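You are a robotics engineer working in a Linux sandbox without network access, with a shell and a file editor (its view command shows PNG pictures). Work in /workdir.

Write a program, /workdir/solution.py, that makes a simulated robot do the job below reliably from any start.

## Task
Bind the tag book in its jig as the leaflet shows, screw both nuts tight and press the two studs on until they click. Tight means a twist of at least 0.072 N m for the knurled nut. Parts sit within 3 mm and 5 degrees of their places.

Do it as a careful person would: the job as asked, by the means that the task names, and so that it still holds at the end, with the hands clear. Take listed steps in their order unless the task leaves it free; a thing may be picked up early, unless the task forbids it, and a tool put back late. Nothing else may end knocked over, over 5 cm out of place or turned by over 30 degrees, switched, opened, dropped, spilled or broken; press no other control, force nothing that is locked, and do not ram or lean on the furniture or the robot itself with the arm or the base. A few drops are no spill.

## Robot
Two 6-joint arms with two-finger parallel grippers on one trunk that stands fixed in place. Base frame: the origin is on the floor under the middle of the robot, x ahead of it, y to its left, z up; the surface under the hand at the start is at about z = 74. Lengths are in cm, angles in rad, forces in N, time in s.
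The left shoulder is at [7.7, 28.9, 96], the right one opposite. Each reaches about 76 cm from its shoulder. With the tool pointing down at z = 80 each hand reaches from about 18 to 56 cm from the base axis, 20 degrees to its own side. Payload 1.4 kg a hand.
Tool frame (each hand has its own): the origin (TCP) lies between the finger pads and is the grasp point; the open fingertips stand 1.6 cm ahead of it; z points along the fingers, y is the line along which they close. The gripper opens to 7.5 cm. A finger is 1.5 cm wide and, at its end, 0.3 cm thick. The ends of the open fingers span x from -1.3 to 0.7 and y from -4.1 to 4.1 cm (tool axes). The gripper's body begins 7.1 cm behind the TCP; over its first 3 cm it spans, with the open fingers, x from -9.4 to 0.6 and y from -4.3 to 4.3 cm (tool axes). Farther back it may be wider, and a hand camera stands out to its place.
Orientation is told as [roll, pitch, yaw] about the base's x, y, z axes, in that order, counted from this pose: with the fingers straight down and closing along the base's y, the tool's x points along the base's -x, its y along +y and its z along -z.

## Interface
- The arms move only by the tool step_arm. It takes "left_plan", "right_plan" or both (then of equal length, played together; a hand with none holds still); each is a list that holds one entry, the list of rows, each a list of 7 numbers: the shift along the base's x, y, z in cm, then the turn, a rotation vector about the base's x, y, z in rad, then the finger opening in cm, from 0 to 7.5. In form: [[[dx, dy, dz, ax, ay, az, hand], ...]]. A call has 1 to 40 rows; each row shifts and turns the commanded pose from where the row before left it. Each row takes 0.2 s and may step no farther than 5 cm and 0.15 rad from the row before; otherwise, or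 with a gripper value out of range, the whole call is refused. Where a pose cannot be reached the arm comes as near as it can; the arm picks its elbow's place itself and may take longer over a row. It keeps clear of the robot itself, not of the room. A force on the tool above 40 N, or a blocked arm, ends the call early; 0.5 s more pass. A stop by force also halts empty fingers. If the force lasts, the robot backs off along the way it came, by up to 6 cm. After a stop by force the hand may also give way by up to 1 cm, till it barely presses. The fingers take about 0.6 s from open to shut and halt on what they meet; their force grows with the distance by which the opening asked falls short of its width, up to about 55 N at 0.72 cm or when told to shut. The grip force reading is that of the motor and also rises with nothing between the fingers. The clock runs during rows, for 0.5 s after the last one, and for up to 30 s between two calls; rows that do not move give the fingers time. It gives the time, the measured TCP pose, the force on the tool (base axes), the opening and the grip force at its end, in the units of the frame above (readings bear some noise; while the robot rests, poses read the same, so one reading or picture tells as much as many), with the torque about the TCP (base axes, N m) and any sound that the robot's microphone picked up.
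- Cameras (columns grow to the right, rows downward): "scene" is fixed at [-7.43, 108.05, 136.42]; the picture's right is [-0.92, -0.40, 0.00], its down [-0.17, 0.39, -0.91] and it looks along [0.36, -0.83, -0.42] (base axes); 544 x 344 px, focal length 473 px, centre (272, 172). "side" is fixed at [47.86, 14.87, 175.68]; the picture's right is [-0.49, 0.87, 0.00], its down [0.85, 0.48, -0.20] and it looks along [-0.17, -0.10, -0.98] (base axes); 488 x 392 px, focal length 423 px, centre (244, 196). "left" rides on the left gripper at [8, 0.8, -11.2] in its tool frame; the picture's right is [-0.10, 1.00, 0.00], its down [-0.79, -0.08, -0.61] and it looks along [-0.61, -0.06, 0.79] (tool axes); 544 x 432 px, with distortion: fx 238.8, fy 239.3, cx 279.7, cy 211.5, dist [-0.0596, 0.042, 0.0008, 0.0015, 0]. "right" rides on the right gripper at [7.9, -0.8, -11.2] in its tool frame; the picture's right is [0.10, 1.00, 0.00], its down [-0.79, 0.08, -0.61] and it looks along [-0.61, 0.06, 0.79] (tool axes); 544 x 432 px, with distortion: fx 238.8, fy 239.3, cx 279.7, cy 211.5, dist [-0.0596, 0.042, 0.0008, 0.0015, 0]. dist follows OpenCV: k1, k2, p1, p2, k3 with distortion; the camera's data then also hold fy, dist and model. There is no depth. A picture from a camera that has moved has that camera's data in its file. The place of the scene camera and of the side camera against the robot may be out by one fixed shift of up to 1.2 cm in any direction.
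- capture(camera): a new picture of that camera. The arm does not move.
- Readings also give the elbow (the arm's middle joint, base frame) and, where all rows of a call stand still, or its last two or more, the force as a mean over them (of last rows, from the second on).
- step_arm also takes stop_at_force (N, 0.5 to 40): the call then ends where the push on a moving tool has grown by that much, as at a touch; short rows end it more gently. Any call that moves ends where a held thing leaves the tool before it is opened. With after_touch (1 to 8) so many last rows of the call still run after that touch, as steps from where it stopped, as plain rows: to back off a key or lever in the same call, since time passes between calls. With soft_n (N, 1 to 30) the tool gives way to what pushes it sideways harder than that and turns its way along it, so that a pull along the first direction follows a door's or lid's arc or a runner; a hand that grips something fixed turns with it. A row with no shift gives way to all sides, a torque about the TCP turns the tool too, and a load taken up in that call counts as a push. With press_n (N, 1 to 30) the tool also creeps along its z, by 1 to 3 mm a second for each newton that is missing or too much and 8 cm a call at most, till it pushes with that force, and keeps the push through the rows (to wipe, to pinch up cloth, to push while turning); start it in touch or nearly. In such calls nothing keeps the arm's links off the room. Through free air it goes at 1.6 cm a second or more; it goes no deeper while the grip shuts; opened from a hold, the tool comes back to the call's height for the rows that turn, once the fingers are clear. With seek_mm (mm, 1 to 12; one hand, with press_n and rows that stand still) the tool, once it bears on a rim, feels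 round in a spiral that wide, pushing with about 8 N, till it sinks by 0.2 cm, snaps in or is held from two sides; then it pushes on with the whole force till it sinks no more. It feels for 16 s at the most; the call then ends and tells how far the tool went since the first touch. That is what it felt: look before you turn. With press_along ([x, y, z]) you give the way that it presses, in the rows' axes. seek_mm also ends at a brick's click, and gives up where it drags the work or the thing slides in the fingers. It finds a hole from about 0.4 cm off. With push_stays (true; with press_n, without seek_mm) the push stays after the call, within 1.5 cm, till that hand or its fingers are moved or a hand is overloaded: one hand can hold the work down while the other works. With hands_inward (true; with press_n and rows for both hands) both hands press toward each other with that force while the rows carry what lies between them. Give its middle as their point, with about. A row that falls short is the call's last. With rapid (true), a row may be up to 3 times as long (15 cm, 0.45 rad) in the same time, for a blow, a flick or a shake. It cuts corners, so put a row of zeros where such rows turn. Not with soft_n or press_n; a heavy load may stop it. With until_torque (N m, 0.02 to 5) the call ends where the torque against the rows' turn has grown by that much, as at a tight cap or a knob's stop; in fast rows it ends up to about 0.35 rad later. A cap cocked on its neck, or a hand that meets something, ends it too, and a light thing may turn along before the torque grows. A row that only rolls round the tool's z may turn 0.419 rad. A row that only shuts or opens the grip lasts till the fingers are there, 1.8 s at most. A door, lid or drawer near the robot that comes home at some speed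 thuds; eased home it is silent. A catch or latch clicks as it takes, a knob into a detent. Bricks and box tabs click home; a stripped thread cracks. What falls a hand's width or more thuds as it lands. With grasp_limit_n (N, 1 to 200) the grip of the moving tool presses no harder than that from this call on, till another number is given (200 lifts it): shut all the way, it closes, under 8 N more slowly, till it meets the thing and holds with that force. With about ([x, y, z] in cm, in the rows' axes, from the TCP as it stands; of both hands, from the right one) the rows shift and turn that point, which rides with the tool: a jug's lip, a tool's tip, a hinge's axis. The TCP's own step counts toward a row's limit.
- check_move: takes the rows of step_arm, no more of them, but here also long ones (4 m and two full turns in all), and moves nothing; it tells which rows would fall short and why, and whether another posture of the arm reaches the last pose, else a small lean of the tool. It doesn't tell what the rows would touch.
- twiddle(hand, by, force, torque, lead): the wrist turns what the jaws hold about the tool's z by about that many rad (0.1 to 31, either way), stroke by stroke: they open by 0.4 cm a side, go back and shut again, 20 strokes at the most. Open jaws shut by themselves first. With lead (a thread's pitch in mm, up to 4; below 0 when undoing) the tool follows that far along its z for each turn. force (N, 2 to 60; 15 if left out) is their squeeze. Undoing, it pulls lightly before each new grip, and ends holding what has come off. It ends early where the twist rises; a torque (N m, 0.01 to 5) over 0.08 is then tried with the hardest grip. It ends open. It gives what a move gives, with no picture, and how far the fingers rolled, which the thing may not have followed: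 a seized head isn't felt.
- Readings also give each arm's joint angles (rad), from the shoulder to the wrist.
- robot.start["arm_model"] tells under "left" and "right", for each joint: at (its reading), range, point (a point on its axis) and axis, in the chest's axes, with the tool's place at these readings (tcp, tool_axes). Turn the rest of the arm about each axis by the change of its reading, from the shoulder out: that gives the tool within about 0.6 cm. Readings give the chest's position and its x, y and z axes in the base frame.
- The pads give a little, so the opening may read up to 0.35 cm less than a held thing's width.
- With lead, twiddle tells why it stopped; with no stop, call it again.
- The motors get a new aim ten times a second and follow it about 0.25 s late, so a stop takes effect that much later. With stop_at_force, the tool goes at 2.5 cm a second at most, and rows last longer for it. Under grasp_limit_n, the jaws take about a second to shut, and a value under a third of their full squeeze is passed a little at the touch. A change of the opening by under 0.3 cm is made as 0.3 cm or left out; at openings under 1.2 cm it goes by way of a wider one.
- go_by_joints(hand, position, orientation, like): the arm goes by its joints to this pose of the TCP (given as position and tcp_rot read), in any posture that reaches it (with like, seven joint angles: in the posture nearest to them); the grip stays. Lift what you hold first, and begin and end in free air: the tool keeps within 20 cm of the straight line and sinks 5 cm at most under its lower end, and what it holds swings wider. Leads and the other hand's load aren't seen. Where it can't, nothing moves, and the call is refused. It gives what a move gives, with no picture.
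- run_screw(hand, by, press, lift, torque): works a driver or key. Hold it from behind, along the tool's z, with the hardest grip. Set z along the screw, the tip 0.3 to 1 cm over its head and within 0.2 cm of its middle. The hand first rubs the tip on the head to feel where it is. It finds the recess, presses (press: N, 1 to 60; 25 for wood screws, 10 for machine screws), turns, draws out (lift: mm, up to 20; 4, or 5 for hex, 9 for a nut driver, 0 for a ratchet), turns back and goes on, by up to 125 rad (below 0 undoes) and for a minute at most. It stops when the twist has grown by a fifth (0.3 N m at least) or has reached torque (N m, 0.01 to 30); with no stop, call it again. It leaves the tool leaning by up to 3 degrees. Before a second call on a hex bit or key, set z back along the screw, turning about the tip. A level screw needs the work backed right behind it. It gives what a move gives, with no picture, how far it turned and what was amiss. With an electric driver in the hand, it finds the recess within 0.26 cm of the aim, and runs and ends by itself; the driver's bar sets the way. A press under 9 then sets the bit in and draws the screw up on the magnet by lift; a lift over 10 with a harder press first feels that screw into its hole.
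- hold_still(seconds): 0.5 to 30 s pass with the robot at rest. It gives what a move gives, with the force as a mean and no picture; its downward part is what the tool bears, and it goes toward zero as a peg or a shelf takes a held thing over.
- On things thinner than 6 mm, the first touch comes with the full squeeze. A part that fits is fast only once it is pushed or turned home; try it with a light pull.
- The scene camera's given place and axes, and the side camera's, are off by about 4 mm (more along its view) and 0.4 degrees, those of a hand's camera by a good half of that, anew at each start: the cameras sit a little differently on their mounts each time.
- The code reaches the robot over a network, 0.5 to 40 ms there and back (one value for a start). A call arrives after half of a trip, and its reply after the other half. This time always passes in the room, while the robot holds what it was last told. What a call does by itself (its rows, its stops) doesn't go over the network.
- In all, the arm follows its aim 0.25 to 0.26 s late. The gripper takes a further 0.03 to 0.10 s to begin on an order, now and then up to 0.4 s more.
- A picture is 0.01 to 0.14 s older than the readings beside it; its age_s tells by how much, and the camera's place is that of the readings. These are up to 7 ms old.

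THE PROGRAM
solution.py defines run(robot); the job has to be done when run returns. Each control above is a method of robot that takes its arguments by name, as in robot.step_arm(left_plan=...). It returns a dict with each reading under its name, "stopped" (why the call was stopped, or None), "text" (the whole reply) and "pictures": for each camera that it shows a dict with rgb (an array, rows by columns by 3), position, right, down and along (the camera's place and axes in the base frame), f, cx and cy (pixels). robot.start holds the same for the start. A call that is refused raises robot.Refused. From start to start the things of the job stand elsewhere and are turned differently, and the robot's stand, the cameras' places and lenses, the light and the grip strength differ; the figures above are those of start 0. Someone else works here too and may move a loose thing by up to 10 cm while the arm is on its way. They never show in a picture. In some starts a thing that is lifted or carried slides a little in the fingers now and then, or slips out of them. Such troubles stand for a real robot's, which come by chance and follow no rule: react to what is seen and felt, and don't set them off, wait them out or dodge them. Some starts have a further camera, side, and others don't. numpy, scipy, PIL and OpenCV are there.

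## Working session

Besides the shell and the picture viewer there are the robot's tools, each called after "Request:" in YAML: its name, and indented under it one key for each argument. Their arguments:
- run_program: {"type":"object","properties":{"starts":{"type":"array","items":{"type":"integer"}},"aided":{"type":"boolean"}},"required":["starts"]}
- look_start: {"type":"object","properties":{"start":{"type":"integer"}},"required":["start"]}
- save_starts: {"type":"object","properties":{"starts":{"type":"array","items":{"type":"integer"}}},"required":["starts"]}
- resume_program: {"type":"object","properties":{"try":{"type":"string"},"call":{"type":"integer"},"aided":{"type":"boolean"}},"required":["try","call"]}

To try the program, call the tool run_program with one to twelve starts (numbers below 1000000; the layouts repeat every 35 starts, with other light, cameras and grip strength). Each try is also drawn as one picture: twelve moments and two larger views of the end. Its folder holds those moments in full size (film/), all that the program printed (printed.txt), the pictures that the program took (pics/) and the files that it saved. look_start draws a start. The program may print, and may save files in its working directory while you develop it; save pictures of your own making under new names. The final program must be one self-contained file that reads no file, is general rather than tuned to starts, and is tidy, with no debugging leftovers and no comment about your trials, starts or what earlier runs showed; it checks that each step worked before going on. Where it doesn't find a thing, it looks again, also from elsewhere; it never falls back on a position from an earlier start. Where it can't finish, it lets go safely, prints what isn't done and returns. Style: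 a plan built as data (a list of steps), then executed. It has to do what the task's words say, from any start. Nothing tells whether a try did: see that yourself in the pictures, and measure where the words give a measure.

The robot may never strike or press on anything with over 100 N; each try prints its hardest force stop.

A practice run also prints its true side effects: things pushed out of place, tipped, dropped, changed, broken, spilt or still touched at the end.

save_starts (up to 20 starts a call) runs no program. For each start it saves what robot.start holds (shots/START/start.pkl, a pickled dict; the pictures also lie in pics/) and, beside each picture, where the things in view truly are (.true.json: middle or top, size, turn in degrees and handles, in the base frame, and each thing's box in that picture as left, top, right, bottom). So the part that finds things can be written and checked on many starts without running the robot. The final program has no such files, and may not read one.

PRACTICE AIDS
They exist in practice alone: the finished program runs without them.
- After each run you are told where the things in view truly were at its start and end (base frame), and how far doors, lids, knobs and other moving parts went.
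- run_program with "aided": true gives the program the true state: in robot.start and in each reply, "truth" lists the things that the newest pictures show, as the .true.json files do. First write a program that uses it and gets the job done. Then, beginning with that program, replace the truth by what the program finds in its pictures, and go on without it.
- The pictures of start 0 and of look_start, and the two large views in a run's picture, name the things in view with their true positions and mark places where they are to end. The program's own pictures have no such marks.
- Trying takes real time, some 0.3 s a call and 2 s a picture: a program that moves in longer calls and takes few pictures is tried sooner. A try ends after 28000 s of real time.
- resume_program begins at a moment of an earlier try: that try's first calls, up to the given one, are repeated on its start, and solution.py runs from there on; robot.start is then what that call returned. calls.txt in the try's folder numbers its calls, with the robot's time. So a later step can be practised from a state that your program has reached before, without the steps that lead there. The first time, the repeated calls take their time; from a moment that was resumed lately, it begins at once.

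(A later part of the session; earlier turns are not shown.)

View /workdir/v/b.png

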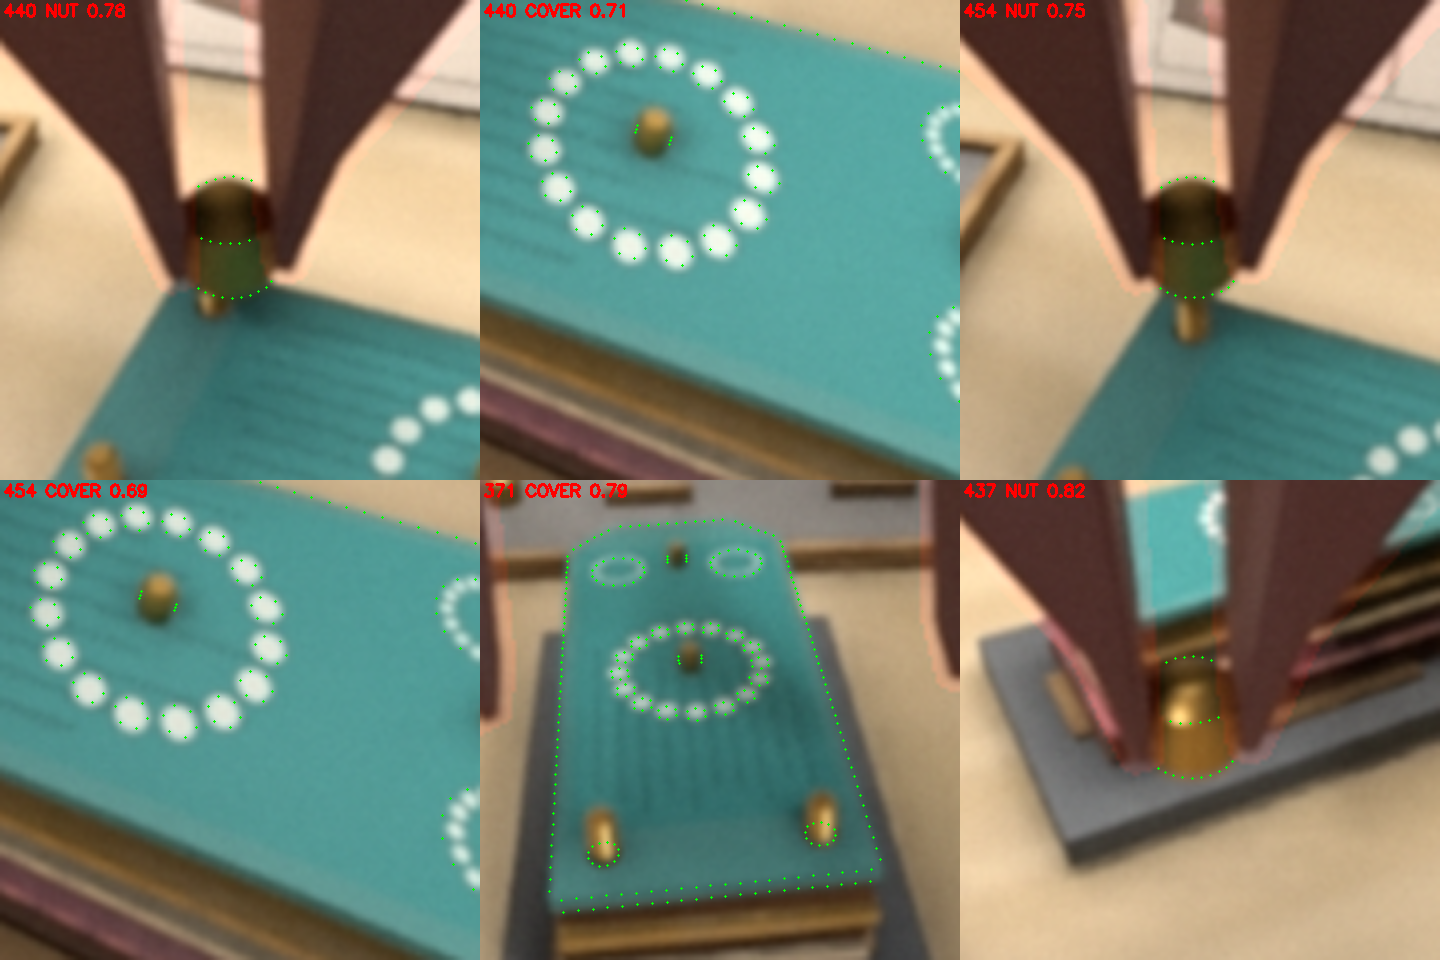

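View /workdir/v/a.png

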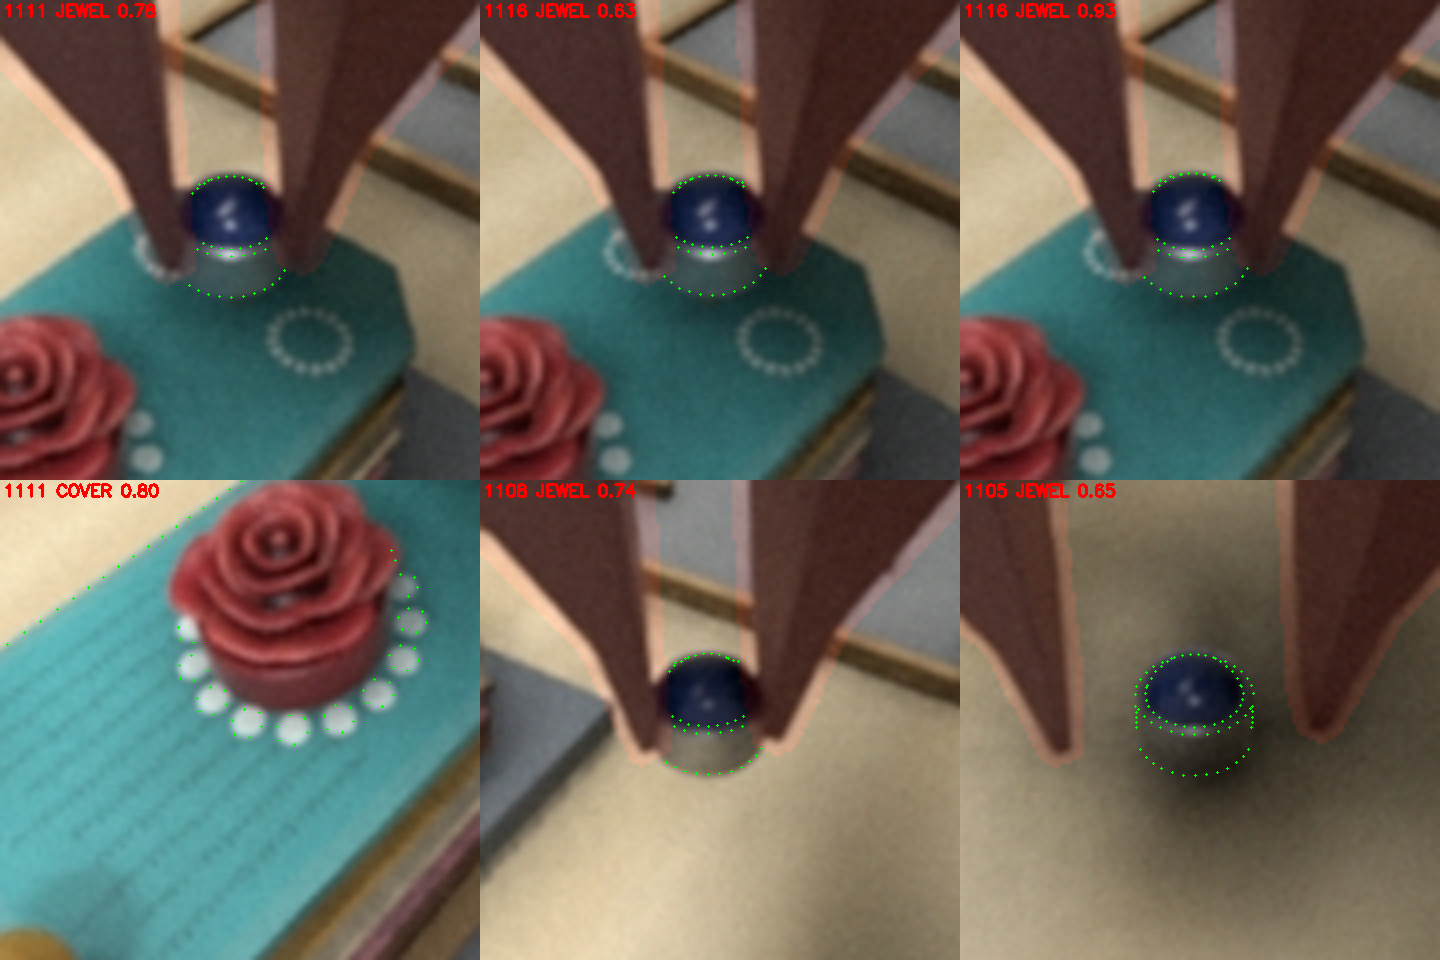

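```bash
cd /workdir; wc -l src/*.py; cat src/00_head.py src/10_geometry.py src/40_arm.py
```

```text
    8 src/00_head.py
   72 src/10_geometry.py
  172 src/20_shapes.py
   64 src/25_kinds.py
  216 src/30_picture.py
  239 src/40_arm.py
   38 src/45_grasps.py
  264 src/50_hand.py
  405 src/60_job.py
 1478 total
"""Bind the tag book."""
from functools import partial
from itertools import takewhile

import cv2
import numpy as np
from scipy.optimize import least_squares
from scipy.spatial.transform import Rotation


# ---------------------------------------------------------------- geometry

X, Y, Z = np.eye(3)
DOWN = np.diag([-1.0, 1.0, -1.0])       # tool axes with the fingers straight down


def rotation(vector):
    return cv2.Rodrigues(np.asarray(vector, float).reshape(3, 1))[0]


def rotation_vector(matrix):
    return Rotation.from_matrix(matrix).as_rotvec()


def frame(origin=(0, 0, 0), axes=np.eye(3)):
    pose = np.eye(4)
    pose[:3, :3], pose[:3, 3] = axes, origin
    return pose


def upright(origin, yaw=0.0):
    return frame(origin, rotation(yaw * Z))


def inverse(pose):
    return frame(-pose[:3, :3].T @ pose[:3, 3], pose[:3, :3].T)


def carry(pose, points):
    return np.asarray(points, float) @ pose[:3, :3].T + pose[:3, 3]


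def nudge(twist):
    """The small motion for a twist (shift, then rotation vector)."""
    return frame(twist[:3], rotation(twist[3:]))


def twist_of(pose):
    return np.r_[pose[:3, 3], rotation_vector(pose[:3, :3])]


def shifted(pose, by):
    return frame(pose[:3, 3] + by, pose[:3, :3])


def difference(goal, pose):
    """Shift and turn, in the common outer axes, that take pose to goal."""
    return np.r_[goal[:3, 3] - pose[:3, 3], rotation_vector(goal[:3, :3] @ pose[:3, :3].T)]


def between(first, second, share):
    step = share * difference(second, first)
    return frame(first[:3, 3] + step[:3], rotation(step[3:]) @ first[:3, :3])


def yaw_of(pose):
    return np.arctan2(pose[1, 0] - pose[0, 1], pose[0, 0] + pose[1, 1])


def lean_of(pose):
    return np.arccos(np.clip(pose[2, 2], -1, 1))


def unit(vectors):
    return vectors / (np.linalg.norm(vectors, axis=-1, keepdims=True) + 1e-12)


def attitude(yaw, tilt):
    """Tool axes: tilted about the closing line (positive raises the camera), then turned about the vertical."""
    return rotation(yaw * Z) @ rotation(tilt * Y) @ DOWN


# ---------------------------------------------------------------- arms

MOVING = [0, 1, 3, 4, 5, 6]                                 # the joints that exist, out of the seven readings
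FRICTION = np.array([5, 25, 11, 10, 13, 8]) * 1e-3         # how far its aim must lead a joint to move it
BACKLASH = np.array([27, 5, 0, 0, 5, 10]) * 1e-4             # how far a link trails its motor
SPARE = np.array([0.1, 0.1, 0.33, 0.09, 0.1, 0.07])         # kept free at the ends of each joint's range
STIFFNESS = np.array([100, 100, 100, 7, 7, 7])              # N m per rad of lead
FINEST = np.array([1, 1, 1, 1, 1.2, 3]) * 1e-3              # smaller turns are left out
WRIST, LIFT_AND_WRIST = [3, 4, 5], [1, 3, 4, 5]
OPEN = 7.5


class Interrupted(Exception):
    """A move ended early, or what was expected is not there."""


class Arm:
    """One arm, steered joint by joint so that friction and the errors of its readings can be allowed for."""

    def __init__(self, robot, side):
        self.robot, self.side = robot, side
        model = robot.start["arm_model"][side]
        chest = frame(robot.start["chest position"], np.array(robot.start["chest axes"]).T)
        self.zero, self.limits = np.array(model["at"])[MOVING], np.array(model["range"])[MOVING].T
        self.points = carry(chest, np.array(model["point"])[MOVING])
        self.axes = unit(np.array(model["axis"])[MOVING] @ chest[:3, :3].T)
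        self.rest = chest @ frame(model["tcp"], Rotation.from_matrix(np.array(model["tool_axes"]).T).as_matrix())
        self.offsets = np.zeros(6)                          # true joint angles less their readings
        self.shift = np.zeros(3)                            # what is then left of the error in the tool's place
        self.links = np.array(robot.start[side + "_joint angles"])[MOVING]      # the readings, less backlash
        self.lead = np.c_[np.zeros(6), FRICTION]            # per joint: middle and half width of its dead band
        self.doubt = np.array([np.diag([f, 0.25 * f]) ** 2 for f in FRICTION])
        self.read(robot.start)
        self.aim, self.grip = self.joints.copy(), OPEN
        self.owed = np.zeros(6)                             # the robot takes rows in whole tenths of a millimetre
        self.rubbing = 0.8                                  # N

    def forward(self, angles, rates=False):
        link, axes, points = frame(self.shift), [], []
        for axis, point, angle in zip(self.axes, self.points, angles - self.zero):
            axes.append(link[:3, :3] @ axis)
            points.append(carry(link, point))
            turn = rotation(angle * axis)
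            link = link @ frame(point - turn @ point, turn)
        pose = link @ self.rest
        return (pose, np.vstack([np.cross(axes, pose[:3, 3] - points).T, np.transpose(axes)])) if rates else pose

    def solve(self, pose, near=None):
        """The joint angles that come nearest to a pose. Out of reach, the tool's tilt gives way first."""
        angles = np.array([self.zero[0], 0.8, 1.2, 1.0, 1.57, 0.0] if near is None else near)
        least, greatest = self.limits + self.offsets + np.outer([1, -1], SPARE / 2)
        weights = np.array([1, 1, 1, 7, 7, 7])
        for _ in range(50):
            reached, rates = self.forward(angles, True)
            error, rates = difference(pose, reached) * weights, rates * weights[:, None]
            rates = rates * np.where(rates.T @ error > 0, angles < greatest, angles > least)
            step = np.linalg.solve(rates.T @ rates + (0.05 + 12 * np.linalg.norm(error)) * np.eye(6), rates.T @ error)
            angles = np.clip(angles + step, least, greatest)
            if np.abs(step).max() < 1e-4:
                break
        return angles

    def room(self, *poses):
        """The least angle that any joint has to spare at these poses; under -0.17 the tool falls short of one."""
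        least, angles = np.inf, None
        for pose in poses:
            angles = self.solve(pose, angles)
            read, miss = angles - self.offsets, np.linalg.norm(difference(pose, self.forward(angles)))
            spare = np.minimum(read - self.limits[0], self.limits[1] - read) - SPARE
            least = min(least, spare.min() if miss < 0.005 else -0.17 - miss)
        return least

    def read(self, reply):
        """Take in a reply; its pose sharpens its coarse joint readings."""
        pose = frame(reply[self.side + "_position"] + self.shift,
                     Rotation.from_euler("xyz", reply[self.side + "_tcp_rot"]).as_matrix() @ DOWN)
        coarse = np.array(reply[self.side + "_joint angles"])[MOVING]
        reached, rates = self.forward(coarse, True)
        weights = np.array([0.1, 0.1, 0.1, 1, 1, 1])
        rates, error = rates * weights[:, None], difference(pose, reached) * weights
        self.joints = coarse + np.linalg.solve(rates.T @ rates + np.eye(6), rates.T @ error)
        self.links = np.clip(self.links, self.joints - BACKLASH, self.joints + BACKLASH)
        self.reply, self.opening = reply, reply[self.side + "_opening"]

    @property
    def angles(self):
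        return self.links + self.offsets

    @property
    def pose(self):
        return self.forward(self.angles)

    def send(self, aims, grip=None, still=1, **options):
        """Command these motor angles one row after the other."""
        self.grip = self.grip if grip is None else grip
        poses, rows = [self.forward(aim) for aim in [self.aim, *aims]], []
        for before, after in zip(poses, poses[1:]):
            step = difference(after, before) + self.owed
            count = int(max(np.linalg.norm(step[:3]) / 4.9, np.linalg.norm(step[3:]) / 0.147)) + 1
            row = np.r_[(step[:3] / count).round(2), (step[3:] / count).round(4)]
            self.owed = step - count * row
            rows += [[*row.tolist(), self.grip]] * count
        rows += [[0, 0, 0, 0, 0, 0, self.grip]] * still
        self.aim = aims[-1] if len(aims) else self.aim
        for first in range(0, len(rows), 40):
            self.read(self.robot.step_arm(**{self.side + "_plan": [rows[first:first + 40]]}, **options))
            if self.reply["stopped"]:
                self.aim, self.owed = self.joints, np.zeros(6)
                raise Interrupted(f"the {self.side} arm stopped: {self.reply['stopped']}")

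    def follow(self, path, grip=None, still=1, free=True, push=0.0, **options):
        """Lead the joints through these true angles. A move in free air also teaches their friction."""
        began, way, aims = self.joints, np.zeros(6), []
        last = self.angles
        for angles in path:
            moves = np.abs(angles - last) > 4e-4
            way, last = np.where(moves, np.sign(angles - last), way), np.where(moves, angles, last)
            led = angles - self.offsets + self.lead[:, 0] + way * (self.lead[:, 1] + BACKLASH)
            aims.append(np.where(way, led + (self.leads_for(-push * Z, angles) if push else 0), self.aim))
        self.send(aims, grip, still, **options)
        if free:
            self.learn(way, self.joints - began)

    def learn(self, way, moved):
        self.doubt[:, 0, 0] += (0.001 + 0.02 * min(np.linalg.norm(moved), 0.5)) ** 2
        for joint in np.flatnonzero(way * moved > 0.003):
            rates = np.array([1, way[joint]])
            surprise = self.aim[joint] - self.joints[joint] - rates @ self.lead[joint]
            gain = self.doubt[joint] @ rates / (rates @ self.doubt[joint] @ rates + 0.003 ** 2)
            self.lead[joint] += gain * surprise
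            self.doubt[joint] -= np.outer(gain, rates @ self.doubt[joint])
        self.lead[:, 1] = np.clip(self.lead[:, 1], 0.4 * FRICTION, 1.8 * FRICTION)

    def reach(self, pose, near=None):
        angles = self.solve(pose, near)
        if np.linalg.norm(difference(pose, self.forward(angles))[:3]) > 2:
            raise Interrupted(f"the {self.side} arm cannot reach {pose[:3, 3].round()}")
        return angles

    def shares(self, pose, turn, speed):
        """Shares of the way for each row of a move that starts and ends gently."""
        distance = np.linalg.norm(pose[:3, 3] - self.pose[:3, 3])
        count = int(1.5 * max(distance / speed, turn / 0.13)) + 2
        return (1 - np.cos(np.linspace(0, np.pi, count + 1)[1:])) / 2

    def slide(self, pose, speed=1.5, **options):
        """Move the tool along a straight line."""
        began, path = self.pose, [self.angles]
        for share in self.shares(pose, np.linalg.norm(difference(pose, began)[3:]), speed):
            path.append(self.reach(between(began, pose, share), path[-1]))
        self.follow(path[1:], **options)

    def swing(self, pose, speed=4.0, **options):
        """Move far by the joints, while the tool's height changes evenly."""
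        first, last, path = self.angles, self.reach(pose), []
        low, high = self.pose[2, 3], pose[2, 3]
        for share in self.shares(pose, np.abs(last - first).max(), speed):
            angles = first + share * (last - first)
            passed = self.forward(angles)
            path.append(self.solve(shifted(passed, (low + share * (high - low) - passed[2, 3]) * Z), angles))
        self.follow(path, **options)

    def fine_steps(self, pose, joints, height=0.5):
        """The turns of these joints that best take the tool to a pose; its tilt gives way."""
        weights = np.array([1, 1, height, 0.5, 0.5, 5])
        reached, rates = self.forward(self.angles, True)
        steps = np.zeros(6)
        steps[joints] = np.linalg.lstsq((rates * weights[:, None])[:, joints], difference(pose, reached) * weights,
                                        rcond=None)[0]
        return steps

    def creep(self, pose, joints, height=0.5, free=True):
        self.step_by(self.fine_steps(pose, joints, height), free)

    def step_by(self, steps, free=True):
        """One short step of the joints. Each is first loaded almost to where it starts to move."""
        steps = steps * (np.abs(steps) > FINEST)
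        way, began = np.sign(steps), self.joints
        loaded = (self.aim - self.joints - self.lead[:, 0]) * way
        primed = self.aim + way * np.maximum(0, 0.8 * self.lead[:, 1] - loaded)
        self.send([(self.aim + primed) / 2, primed, primed + 0.4 * steps, primed + 0.8 * steps], still=2)
        if free:
            self.learn(way, self.joints - began)

    def settle(self, pose, within=0.05, height=0.1, tries=8):
        """Creep up on a pose with the joints that move most finely."""
        for _ in range(tries):
            error = difference(pose, self.pose)
            level = abs(error[2]) < height
            if level and np.linalg.norm(error[[0, 1, 5]] * [1, 1, 4]) < within:
                return
            self.creep(pose, WRIST, 0) if level else self.creep(pose, LIFT_AND_WRIST)

    def leads_for(self, force, angles=None):
        """How far their aims must lead the joints for the tool to push with this force."""
        return self.forward(self.angles if angles is None else angles, True)[1][:3].T @ force / 100 / STIFFNESS

    def bearing(self, pose, push):
        """Aims that press straight down with this push and draw the wrist toward the line through the pose."""
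        aim = self.joints + self.lead[:, 0] + self.leads_for(-push * Z) + self.fine_steps(pose, WRIST, 0)
        aim[1] += self.lead[1, 1]
        return aim

    def rub(self, pose, heading, push):
        """Bear down and rub once to and fro across the line through the pose; adapts the force to the swing."""
        middle, way = self.bearing(pose, push), np.array([np.cos(heading), np.sin(heading), 0])
        stroke = self.leads_for(self.rubbing * way) * [0, 0, 0, 1, 1, 1]
        stroke += self.lead[:, 1] * np.tanh(stroke / 0.007)
        self.send([middle + share * stroke for share in (0.5, 1, 1, 0, -0.5, -1, -1, 0)])
        swing = difference(pose, self.pose)[:3] @ way
        self.rubbing = np.clip(self.rubbing + 1.2 * (0.15 - max(swing, 0)), 0.3, 2)

    def relax(self):
        """Take the load off all joints."""
        self.send([self.joints + self.lead[:, 0]], still=0)

    def landing(self, height):
        """Where the tool comes to this height if the lifting joint alone moves."""
        reached, rates = self.forward(self.angles, True)
        return self.forward(self.angles + np.eye(6)[1] * (height - reached[2, 3]) / rates[2, 1])

    def take_aim(self, pose, within=0.035, tries=10):
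        """Turn the wrist till the lifting joint alone would land the tool on a pose. Gives the miss that is left."""
        for left in range(tries, -1, -1):
            miss = np.linalg.norm(difference(pose, self.landing(pose[2, 3]))[[0, 1, 5]] * [1, 1, 2])
            if miss < within * (2 - left / tries) or not left:
                return miss
            self.step_by(self.fine_steps(pose, LIFT_AND_WRIST, 1) * [0, 0, 0, 1, 1, 1])

    def hoist(self, height):
        """Raise or lower the tool by the lifting joint alone; the other joints rest on their friction."""
        reached, rates = self.forward(self.angles, True)
        step = (height - reached[2, 3]) / rates[2, 1]
        rest = self.joints + self.lead[:, 0]
        loaded = rest + np.eye(6)[1] * np.sign(step) * self.lead[1, 1]
        shares = np.linspace(0, 1, 2 + int(abs(step) / 0.003))
        self.send([loaded + np.eye(6)[1] * share * step for share in shares], still=2)
```

```bash
cd /workdir; cat src/45_grasps.py src/50_hand.py
```

```text
# ---------------------------------------------------------------- grasps
# A grasp is the tool's pose in the frame of the part.

PAD = np.array([(x, 0, z) for x in np.arange(-2.5, 0.65, 0.1) for z in np.arange(-0.45, 1.6, 0.1)
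                if x > -0.5 - 0.85 * (1.55 - z)])
HULL = np.array([(x, y, z) for x, z in ((9.8, -9.8), (11.3, -11.8)) for y in (-3, 0, 3)]           # the camera
                + [(x, y, -7.1) for x in (-9.4, -4.5, 0.6) for y in (-4.3, 0, 4.3)])                # the body


def pinch(kind, yaw, tilt, along=0.0):
    """The grasp that centres the pads on a part, this far along it. The angles are in degrees."""
    axes = attitude(np.radians(yaw), np.radians(tilt))
    pad = PAD @ axes.T
    lift = (-0.2 if kind.height == SHEET else 0.25) - pad[:, 2].min()
    middle = pad[pad[:, 2] + lift < kind.height].mean(0)
    return frame([-middle[0], along - middle[1], lift], axes)


def fitting_grasps(kind):
    """The grasps in which a part can go into the book, the best first."""
    if kind.round:
        return [pinch(kind, 0, tilt) for tilt in range(-15, -50, -5)]
    return [pinch(kind, 90 * np.sign(tilt), tilt) for tilt in (-20, -25, -30, 20, 25, 30, -35, -40, 35, -45)]


def carrying_grasps(kind):
    """The grasps in which a part can be moved from one place on the table to another."""
    tilts = (-20, -25, -15, -30, -10, -35, -40, 0, 10, 20)
    if kind.round:
        return [pinch(kind, 0, tilt) for tilt in tilts]
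    return [pinch(kind, yaw, tilt, kind.middle[1]) for tilt in tilts for yaw in (90, -90)]


def fingertip(pose):
    """The height of the fingers' lowest point."""
    return carry(pose, PAD)[:, 2].min()


# ---------------------------------------------------------------- hands

TRAVEL = PLATE + 10                     # the tool's least height on its way from place to place
FIRM = 200                              # no limit on the squeeze
SURE, POSSIBLE = 0.7, 0.45              # shares of an outline that a picture must back
LOOSELY = [2, 2, 2, 0.08, 0.08, 0.08]   # how far the jig may be from where a first look puts it
PLACE_ERROR = 0.5                       # of the tool's place as it is read
JOINT_ERRORS = [0.012, 0.025, 0.03, 0.04, 0.04, 0.05]


class Hand(Arm):
    """An arm with its camera, whose true place on the hand comes from where it sees the fingers."""

    def __init__(self, robot, side):
        super().__init__(robot, side)
        data = robot.start["pictures"][side]
        axes = Rotation.from_matrix(np.transpose([data["right"], data["down"], data["along"]])).as_matrix()
        drawn = inverse(frame(data["position"], axes)) @ self.pose
        self.mount = inverse(Picture(data).fit(Fingers(self.opening), drawn, [0.25] * 3 + [0.004] * 3, 12).pose)
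        self.outward = 1 if side == "left" else -1
        self.home = self.jig = None                         # the jig's pose as first and as last seen by this hand
        self.table_tint = None
        self.strain = 0.0                                   # how far plans may eat into the joints' spare room
        self.load = self.held = None                        # the kind in the fingers and its pose in the tool's frame
        self.engaged = False                                # whether that part is on its post or pin

    def look(self):
        picture = Picture(self.robot.capture(camera=self.side)["pictures"][self.side], self.pose @ self.mount)
        picture.blank_gripper(self.mount, self.opening)
        picture.table_tint = self.table_tint
        return picture

    # ---- getting about

    def rise(self, height=TRAVEL):
        if self.pose[2, 3] < height - 1:
            self.slide(shifted(self.pose, (height - self.pose[2, 3]) * Z), speed=2.5)

    def travel(self, pose, **options):
        """Go up, across and down to a pose."""
        if np.linalg.norm(difference(pose, self.pose) * [1, 1, 0.2, 5, 5, 5]) < 1 and not options:
            return self.slide(pose)
        self.rise()
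        self.swing(shifted(pose, max(0, TRAVEL - pose[2, 3]) * Z), **options)
        if pose[2, 3] < TRAVEL:
            self.slide(pose)

    def stand_at(self, position, yaw, tilt):
        """Go to a viewpoint, or to the nearest one in reach."""
        pose = frame(position, attitude(np.radians(yaw), np.radians(tilt)))
        ring = self.points[0] + 35 * unit((pose[:3, 3] - self.points[0]) * [1, 1, 0])
        choices = [shifted(pose, share * (ring - pose[:3, 3]) * [1, 1, 0]) for share in np.arange(0, 0.8, 0.05)]
        self.travel(max(choices, key=lambda choice: min(self.room(choice), 0)), grip=OPEN)

    def park(self):
        position = [28, 42, 95] if self.side == "left" else [30, -32, 95]
        if np.linalg.norm(self.pose[:3, 3] - position) > 4:
            self.travel(frame(position, DOWN))

    def can_work(self, *poses):
        """Whether the tool reaches these poses from above, with camera and body clear of trays, book and leaflet."""
        x, y, z = np.vstack([carry(inverse(self.jig) @ pose, HULL) for pose in poses]).T
        over_book = (np.abs(x) < 4.5) & (y > -13) & (y < 2.5)
        clear = (z > np.where(over_book, POST_TOP + 1, 0.7)) & (x < 12 + 0.3 * z)
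        return clear.all() and self.room(*poses) > -self.strain

    def facing(self, position):
        """The upright pose at a position that is turned the way the arm reaches there."""
        return upright(position, np.arctan2(*(position - self.points[0])[1::-1]))

    def workable(self, kind, pose, grasp):
        """The pose, or one in which the part looks the same, that the grasp can be used at; else None."""
        if kind.round:
            twins = [self.facing(pose[:3, 3]) @ upright((0, 0, 0), turn) for turn in np.radians([0, -25, 25, -50, 50])]
        else:
            twins = [pose @ upright((0, 0, 0), turn) for turn in ((0, np.pi) if kind is SPACER_BAR else (0,))]
        return next((twin for twin in twins if self.can_work(twin @ grasp, shifted(twin @ grasp, 1.5 * Z))), None)

    # ---- finding the jig

    def spot_jig(self):
        """Look for the jig from one place after the other. Yields each fit with its picture."""
        for x, y in ((40, 2), (48, 8), (34, -6), (44, 14), (42, -4)):
            self.stand_at([x, y * self.outward, 101], 0, -12)
            picture = self.look()
            if self.home is None:
                self.table_tint = picture.table_tint = picture.common_tint((28, 64, -48, 48))
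            for fit in picture.search(BINDING_JIG, (25, 75, -35, 35), PLATE)[:1]:
                yield picture.fit(JIG, fit.pose, LOOSELY, 5, tries=24), picture

    def find_jig(self):
        """Find the jig; the first time, also the errors of the joint readings from how it looks from three sides."""
        for fit, picture in self.spot_jig():
            self.jig = upright(fit.pose[:3, 3], yaw_of(fit.pose))
            if self.home is not None:
                return
            if self.calibrate([(self.links, inverse(picture.camera) @ fit.pose, fit.information)]):
                self.home = self.jig
                return
            self.offsets, self.shift = np.zeros(6), np.zeros(3)
        raise Interrupted(f"the {self.side} camera does not find the jig")

    def calibrate(self, views):
        misfit = self.adjust(views)
        for yaw, tilt, offset in ((0, -20, [-1, 2, 13]), (-45, -25, [-2, 3, 12]), (-85, -30, [-2, 5, 12])):
            self.stand_at(carry(self.jig, BINDING_JIG.middle) + offset * np.array([1, self.outward, 1]),
                          yaw * self.outward, tilt)
            picture = self.look()
            fit = picture.fit(JIG, self.jig, LOOSELY, 24, tries=24)
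            if fit.backed > SURE:
                views.append((self.links, inverse(picture.camera) @ fit.pose, fit.information))
                misfit = self.adjust(views)
        return len(views) > 2 and misfit < 2.2

    def adjust(self, views):
        """Find the joints' offsets and the level jig's pose that best explain the views. Gives the misfit."""
        floor = np.diag([0.05, 0.05, 0.05, 0.003, 0.003, 0.003]) ** 2
        whiten = [np.linalg.cholesky(np.linalg.inv(np.linalg.inv(information + np.eye(6)) + floor)).T
                  for _, _, information in views]

        def misfit(values):
            offsets, self.shift, jig = values[:6], values[6:9], upright([*values[9:11], PLATE], values[11])
            errors = [offsets / JOINT_ERRORS, self.shift / 1.5]
            for weights, (links, pose, _) in zip(whiten, views):
                tool = self.forward(links + offsets)
                errors.append(weights @ twist_of(inverse(tool @ self.mount @ pose) @ jig))
                errors.append((difference(tool, self.forward(links))[:3] + self.shift) / PLACE_ERROR)
            return np.concatenate(errors)

        best = least_squares(misfit, np.r_[self.offsets, self.shift, self.jig[:2, 3], yaw_of(self.jig)],
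                             loss="soft_l1", f_scale=2)
        self.offsets, self.shift, self.jig = best.x[:6], best.x[6:9], upright([*best.x[9:11], PLATE], best.x[11])
        return np.sqrt(np.mean(best.fun ** 2))

    # ---- taking and leaving parts

    def approach(self, kind, pose, grasp, others):
        """Hover over a part and look at it closely. Gives its pose, or that of one like it near by, or None."""
        self.travel(shifted(pose @ grasp, 3 * Z), grip=min(OPEN, kind.width + 1.9))
        picture = self.look()
        fit = picture.fit_loose(kind, pose, 16, others)
        if fit.backed < max(kind.sure, SURE):
            x, y = carry(pose, kind.middle)[:2]
            fit = max([fit] + picture.search(kind, (x - 16, x + 16, y - 16, y + 16), pose[2, 3], others),
                      key=lambda fit: fit.backed)
        if fit.backed < 0.9 * kind.sure:
            return None
        if kind.round:
            return upright(fit.pose[:3, 3], yaw_of(pose))
        return fit.pose if lean_of(fit.pose) > 0.08 else upright(fit.pose[:3, 3], yaw_of(fit.pose))

    def touch_down(self, expected):
        """Lower the open fingers till their tips meet what a part stands on. Gives its height."""
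        for depth in (0.5, 1.0, 1.5):
            self.hoist(self.pose[2, 3] - fingertip(self.pose) + expected - depth)
            if fingertip(self.pose) > expected - depth + 0.3:
                break
        floor = fingertip(self.pose)
        self.relax()
        return floor

    def straddle(self, kind, pose, grasp, stands):
        """Bring the open fingers down round a part. Gives its pose, put right by the height of what it stands on."""
        above = shifted(pose @ grasp, 0.7 * Z)
        self.slide(above)
        self.settle(above, 0.15, 0.3, 4)
        self.take_aim(pose @ grasp, 0.07, 4)
        if not (kind.round and stands):
            self.hoist((pose @ grasp)[2, 3])
            return pose
        floor, sight = self.touch_down(pose[2, 3]), pose[:3, 3] - (above @ self.mount)[:3, 3]
        pose = shifted(pose, sight * (floor - pose[2, 3]) / sight[2])
        self.settle(pose @ grasp, 0.1, 0.07, 5)
        return pose

    def take_hold(self, kind, pose, grasp, others, stands=True):
        spread = [0.3, 0.3, 0.02, 0.002, 0.002, 0.002] if kind.round else [0.3, 0.3, 0.3, 0.01, 0.01, 0.03]
        for _ in range(3):
            pose = self.straddle(kind, pose, grasp, stands)
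            fit = self.look().fit(kind.shape, pose, spread, 8, others)
            if fit.backed < POSSIBLE:
                raise Interrupted(f"the {kind.name} is not between the fingers")
            pose, miss = fit.pose, difference(self.pose, fit.pose @ grasp)
            if np.linalg.norm(miss[:2]) < 0.28 and -0.25 < miss[2] < (0.32 if kind.height == SHEET else 0.2):
                break
        self.load, self.held = kind, inverse(self.pose) @ pose
        self.held[1, 3] = 0
        self.send([], grip=0, still=5, grasp_limit_n=FIRM)
        self.check_grip()

    def pick(self, kind, pose, grasp, others):
        self.take_hold(kind, pose, grasp, others)
        self.rise()
        self.check_load(self.look())

    def grips(self):
        return self.grip == 0 and abs(self.opening - self.load.width + 0.1) < 0.4

    def check_grip(self):
        if not self.grips():
            raise Interrupted(f"the {self.load.name} is not held as it should be")

    def check_load(self, picture):
        """See where the part sits in the fingers now."""
        self.check_grip()
        kind, expected = self.load, self.pose @ self.held
        if kind.round:
            near, far = [0.15, 0.15, 0.02, 0.002, 0.002, 0.002], [0.5, 0.5, 0.3, 0.15, 0.15, 0.002]
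        else:
            near, far = [0.15, 0.2, 0.2, 0.05, 0.02, 0.02], [0.2, 0.7, 0.7, 0.25, 0.03, 0.03]
        fit = picture.fit(kind.shape, expected, near, 4)
        if fit.backed < SURE:
            again = picture.fit(kind.shape, expected, far, 16, tries=24)
            fit = again if again.backed > 1.2 * fit.backed else fit
        if fit.backed < POSSIBLE:
            raise Interrupted(f"the {kind.name} has shifted in the fingers")
        self.held = inverse(self.pose) @ fit.pose

    def let_go(self):
        """Open the fingers where they are, and draw them up."""
        self.relax()
        self.send([], grip=min(OPEN, (self.load.width if self.load else self.opening) + 1.4), still=4)
        self.load, self.engaged = None, False
        self.rise()

    def put(self, pose):
        """Lay the part down at a pose."""
        goal = pose @ inverse(self.held)
        goal = shifted(goal, max(0, pose[2, 3] - fingertip(goal)) * Z)
        self.travel(shifted(goal, Z))
        self.slide(shifted(goal, -0.2 * Z), speed=0.4, free=False)
        self.let_go()

    # ---- fitting a part over a post or pin

    def peck(self, goal, depth, rubs, first=0):
        """Lower the tool through a pose, rubbing if it is held up there. Tells whether it got this much deeper."""
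        self.take_aim(goal)
        self.hoist(goal[2, 3] - depth - 0.25)
        self.rubbing = min(self.rubbing, 1.0)
        for count in range(rubs):
            if self.pose[2, 3] < goal[2, 3] - depth:
                break
            self.rub(shifted(goal, -depth * Z), np.pi / 4 + 1.18 * (first + count), 1.5 + 0.1 * count)
        return self.pose[2, 3] < goal[2, 3] - depth

    def correct_height(self, excess):
        """A round part has touched this much too soon: it sits that much lower along the camera's line of sight."""
        part = self.pose @ self.held
        sight = part[:3, 3] - (self.pose @ self.mount)[:3, 3]
        self.held = inverse(self.pose) @ shifted(part, -np.clip(excess + 0.05, -0.15, 0.15) * sight / sight[2])

    def turn(self, pose, centre, angle, push=0.0, **options):
        """Turn the tool from a pose about the upright line through a centre, bearing down. Gives the new pose."""
        count = int(abs(angle) / 0.09) + 2
        poses = [frame(centre) @ upright((0, 0, 0), share * angle) @ frame(-centre) @ pose
                 for share in (1 - np.cos(np.linspace(0, np.pi, count + 1)[1:])) / 2]
        path = [self.angles]
        for passed in poses:
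            path.append(self.reach(passed, path[-1]))
        self.follow(path[1:], free=False, push=push, **options)
        return poses[-1]
```

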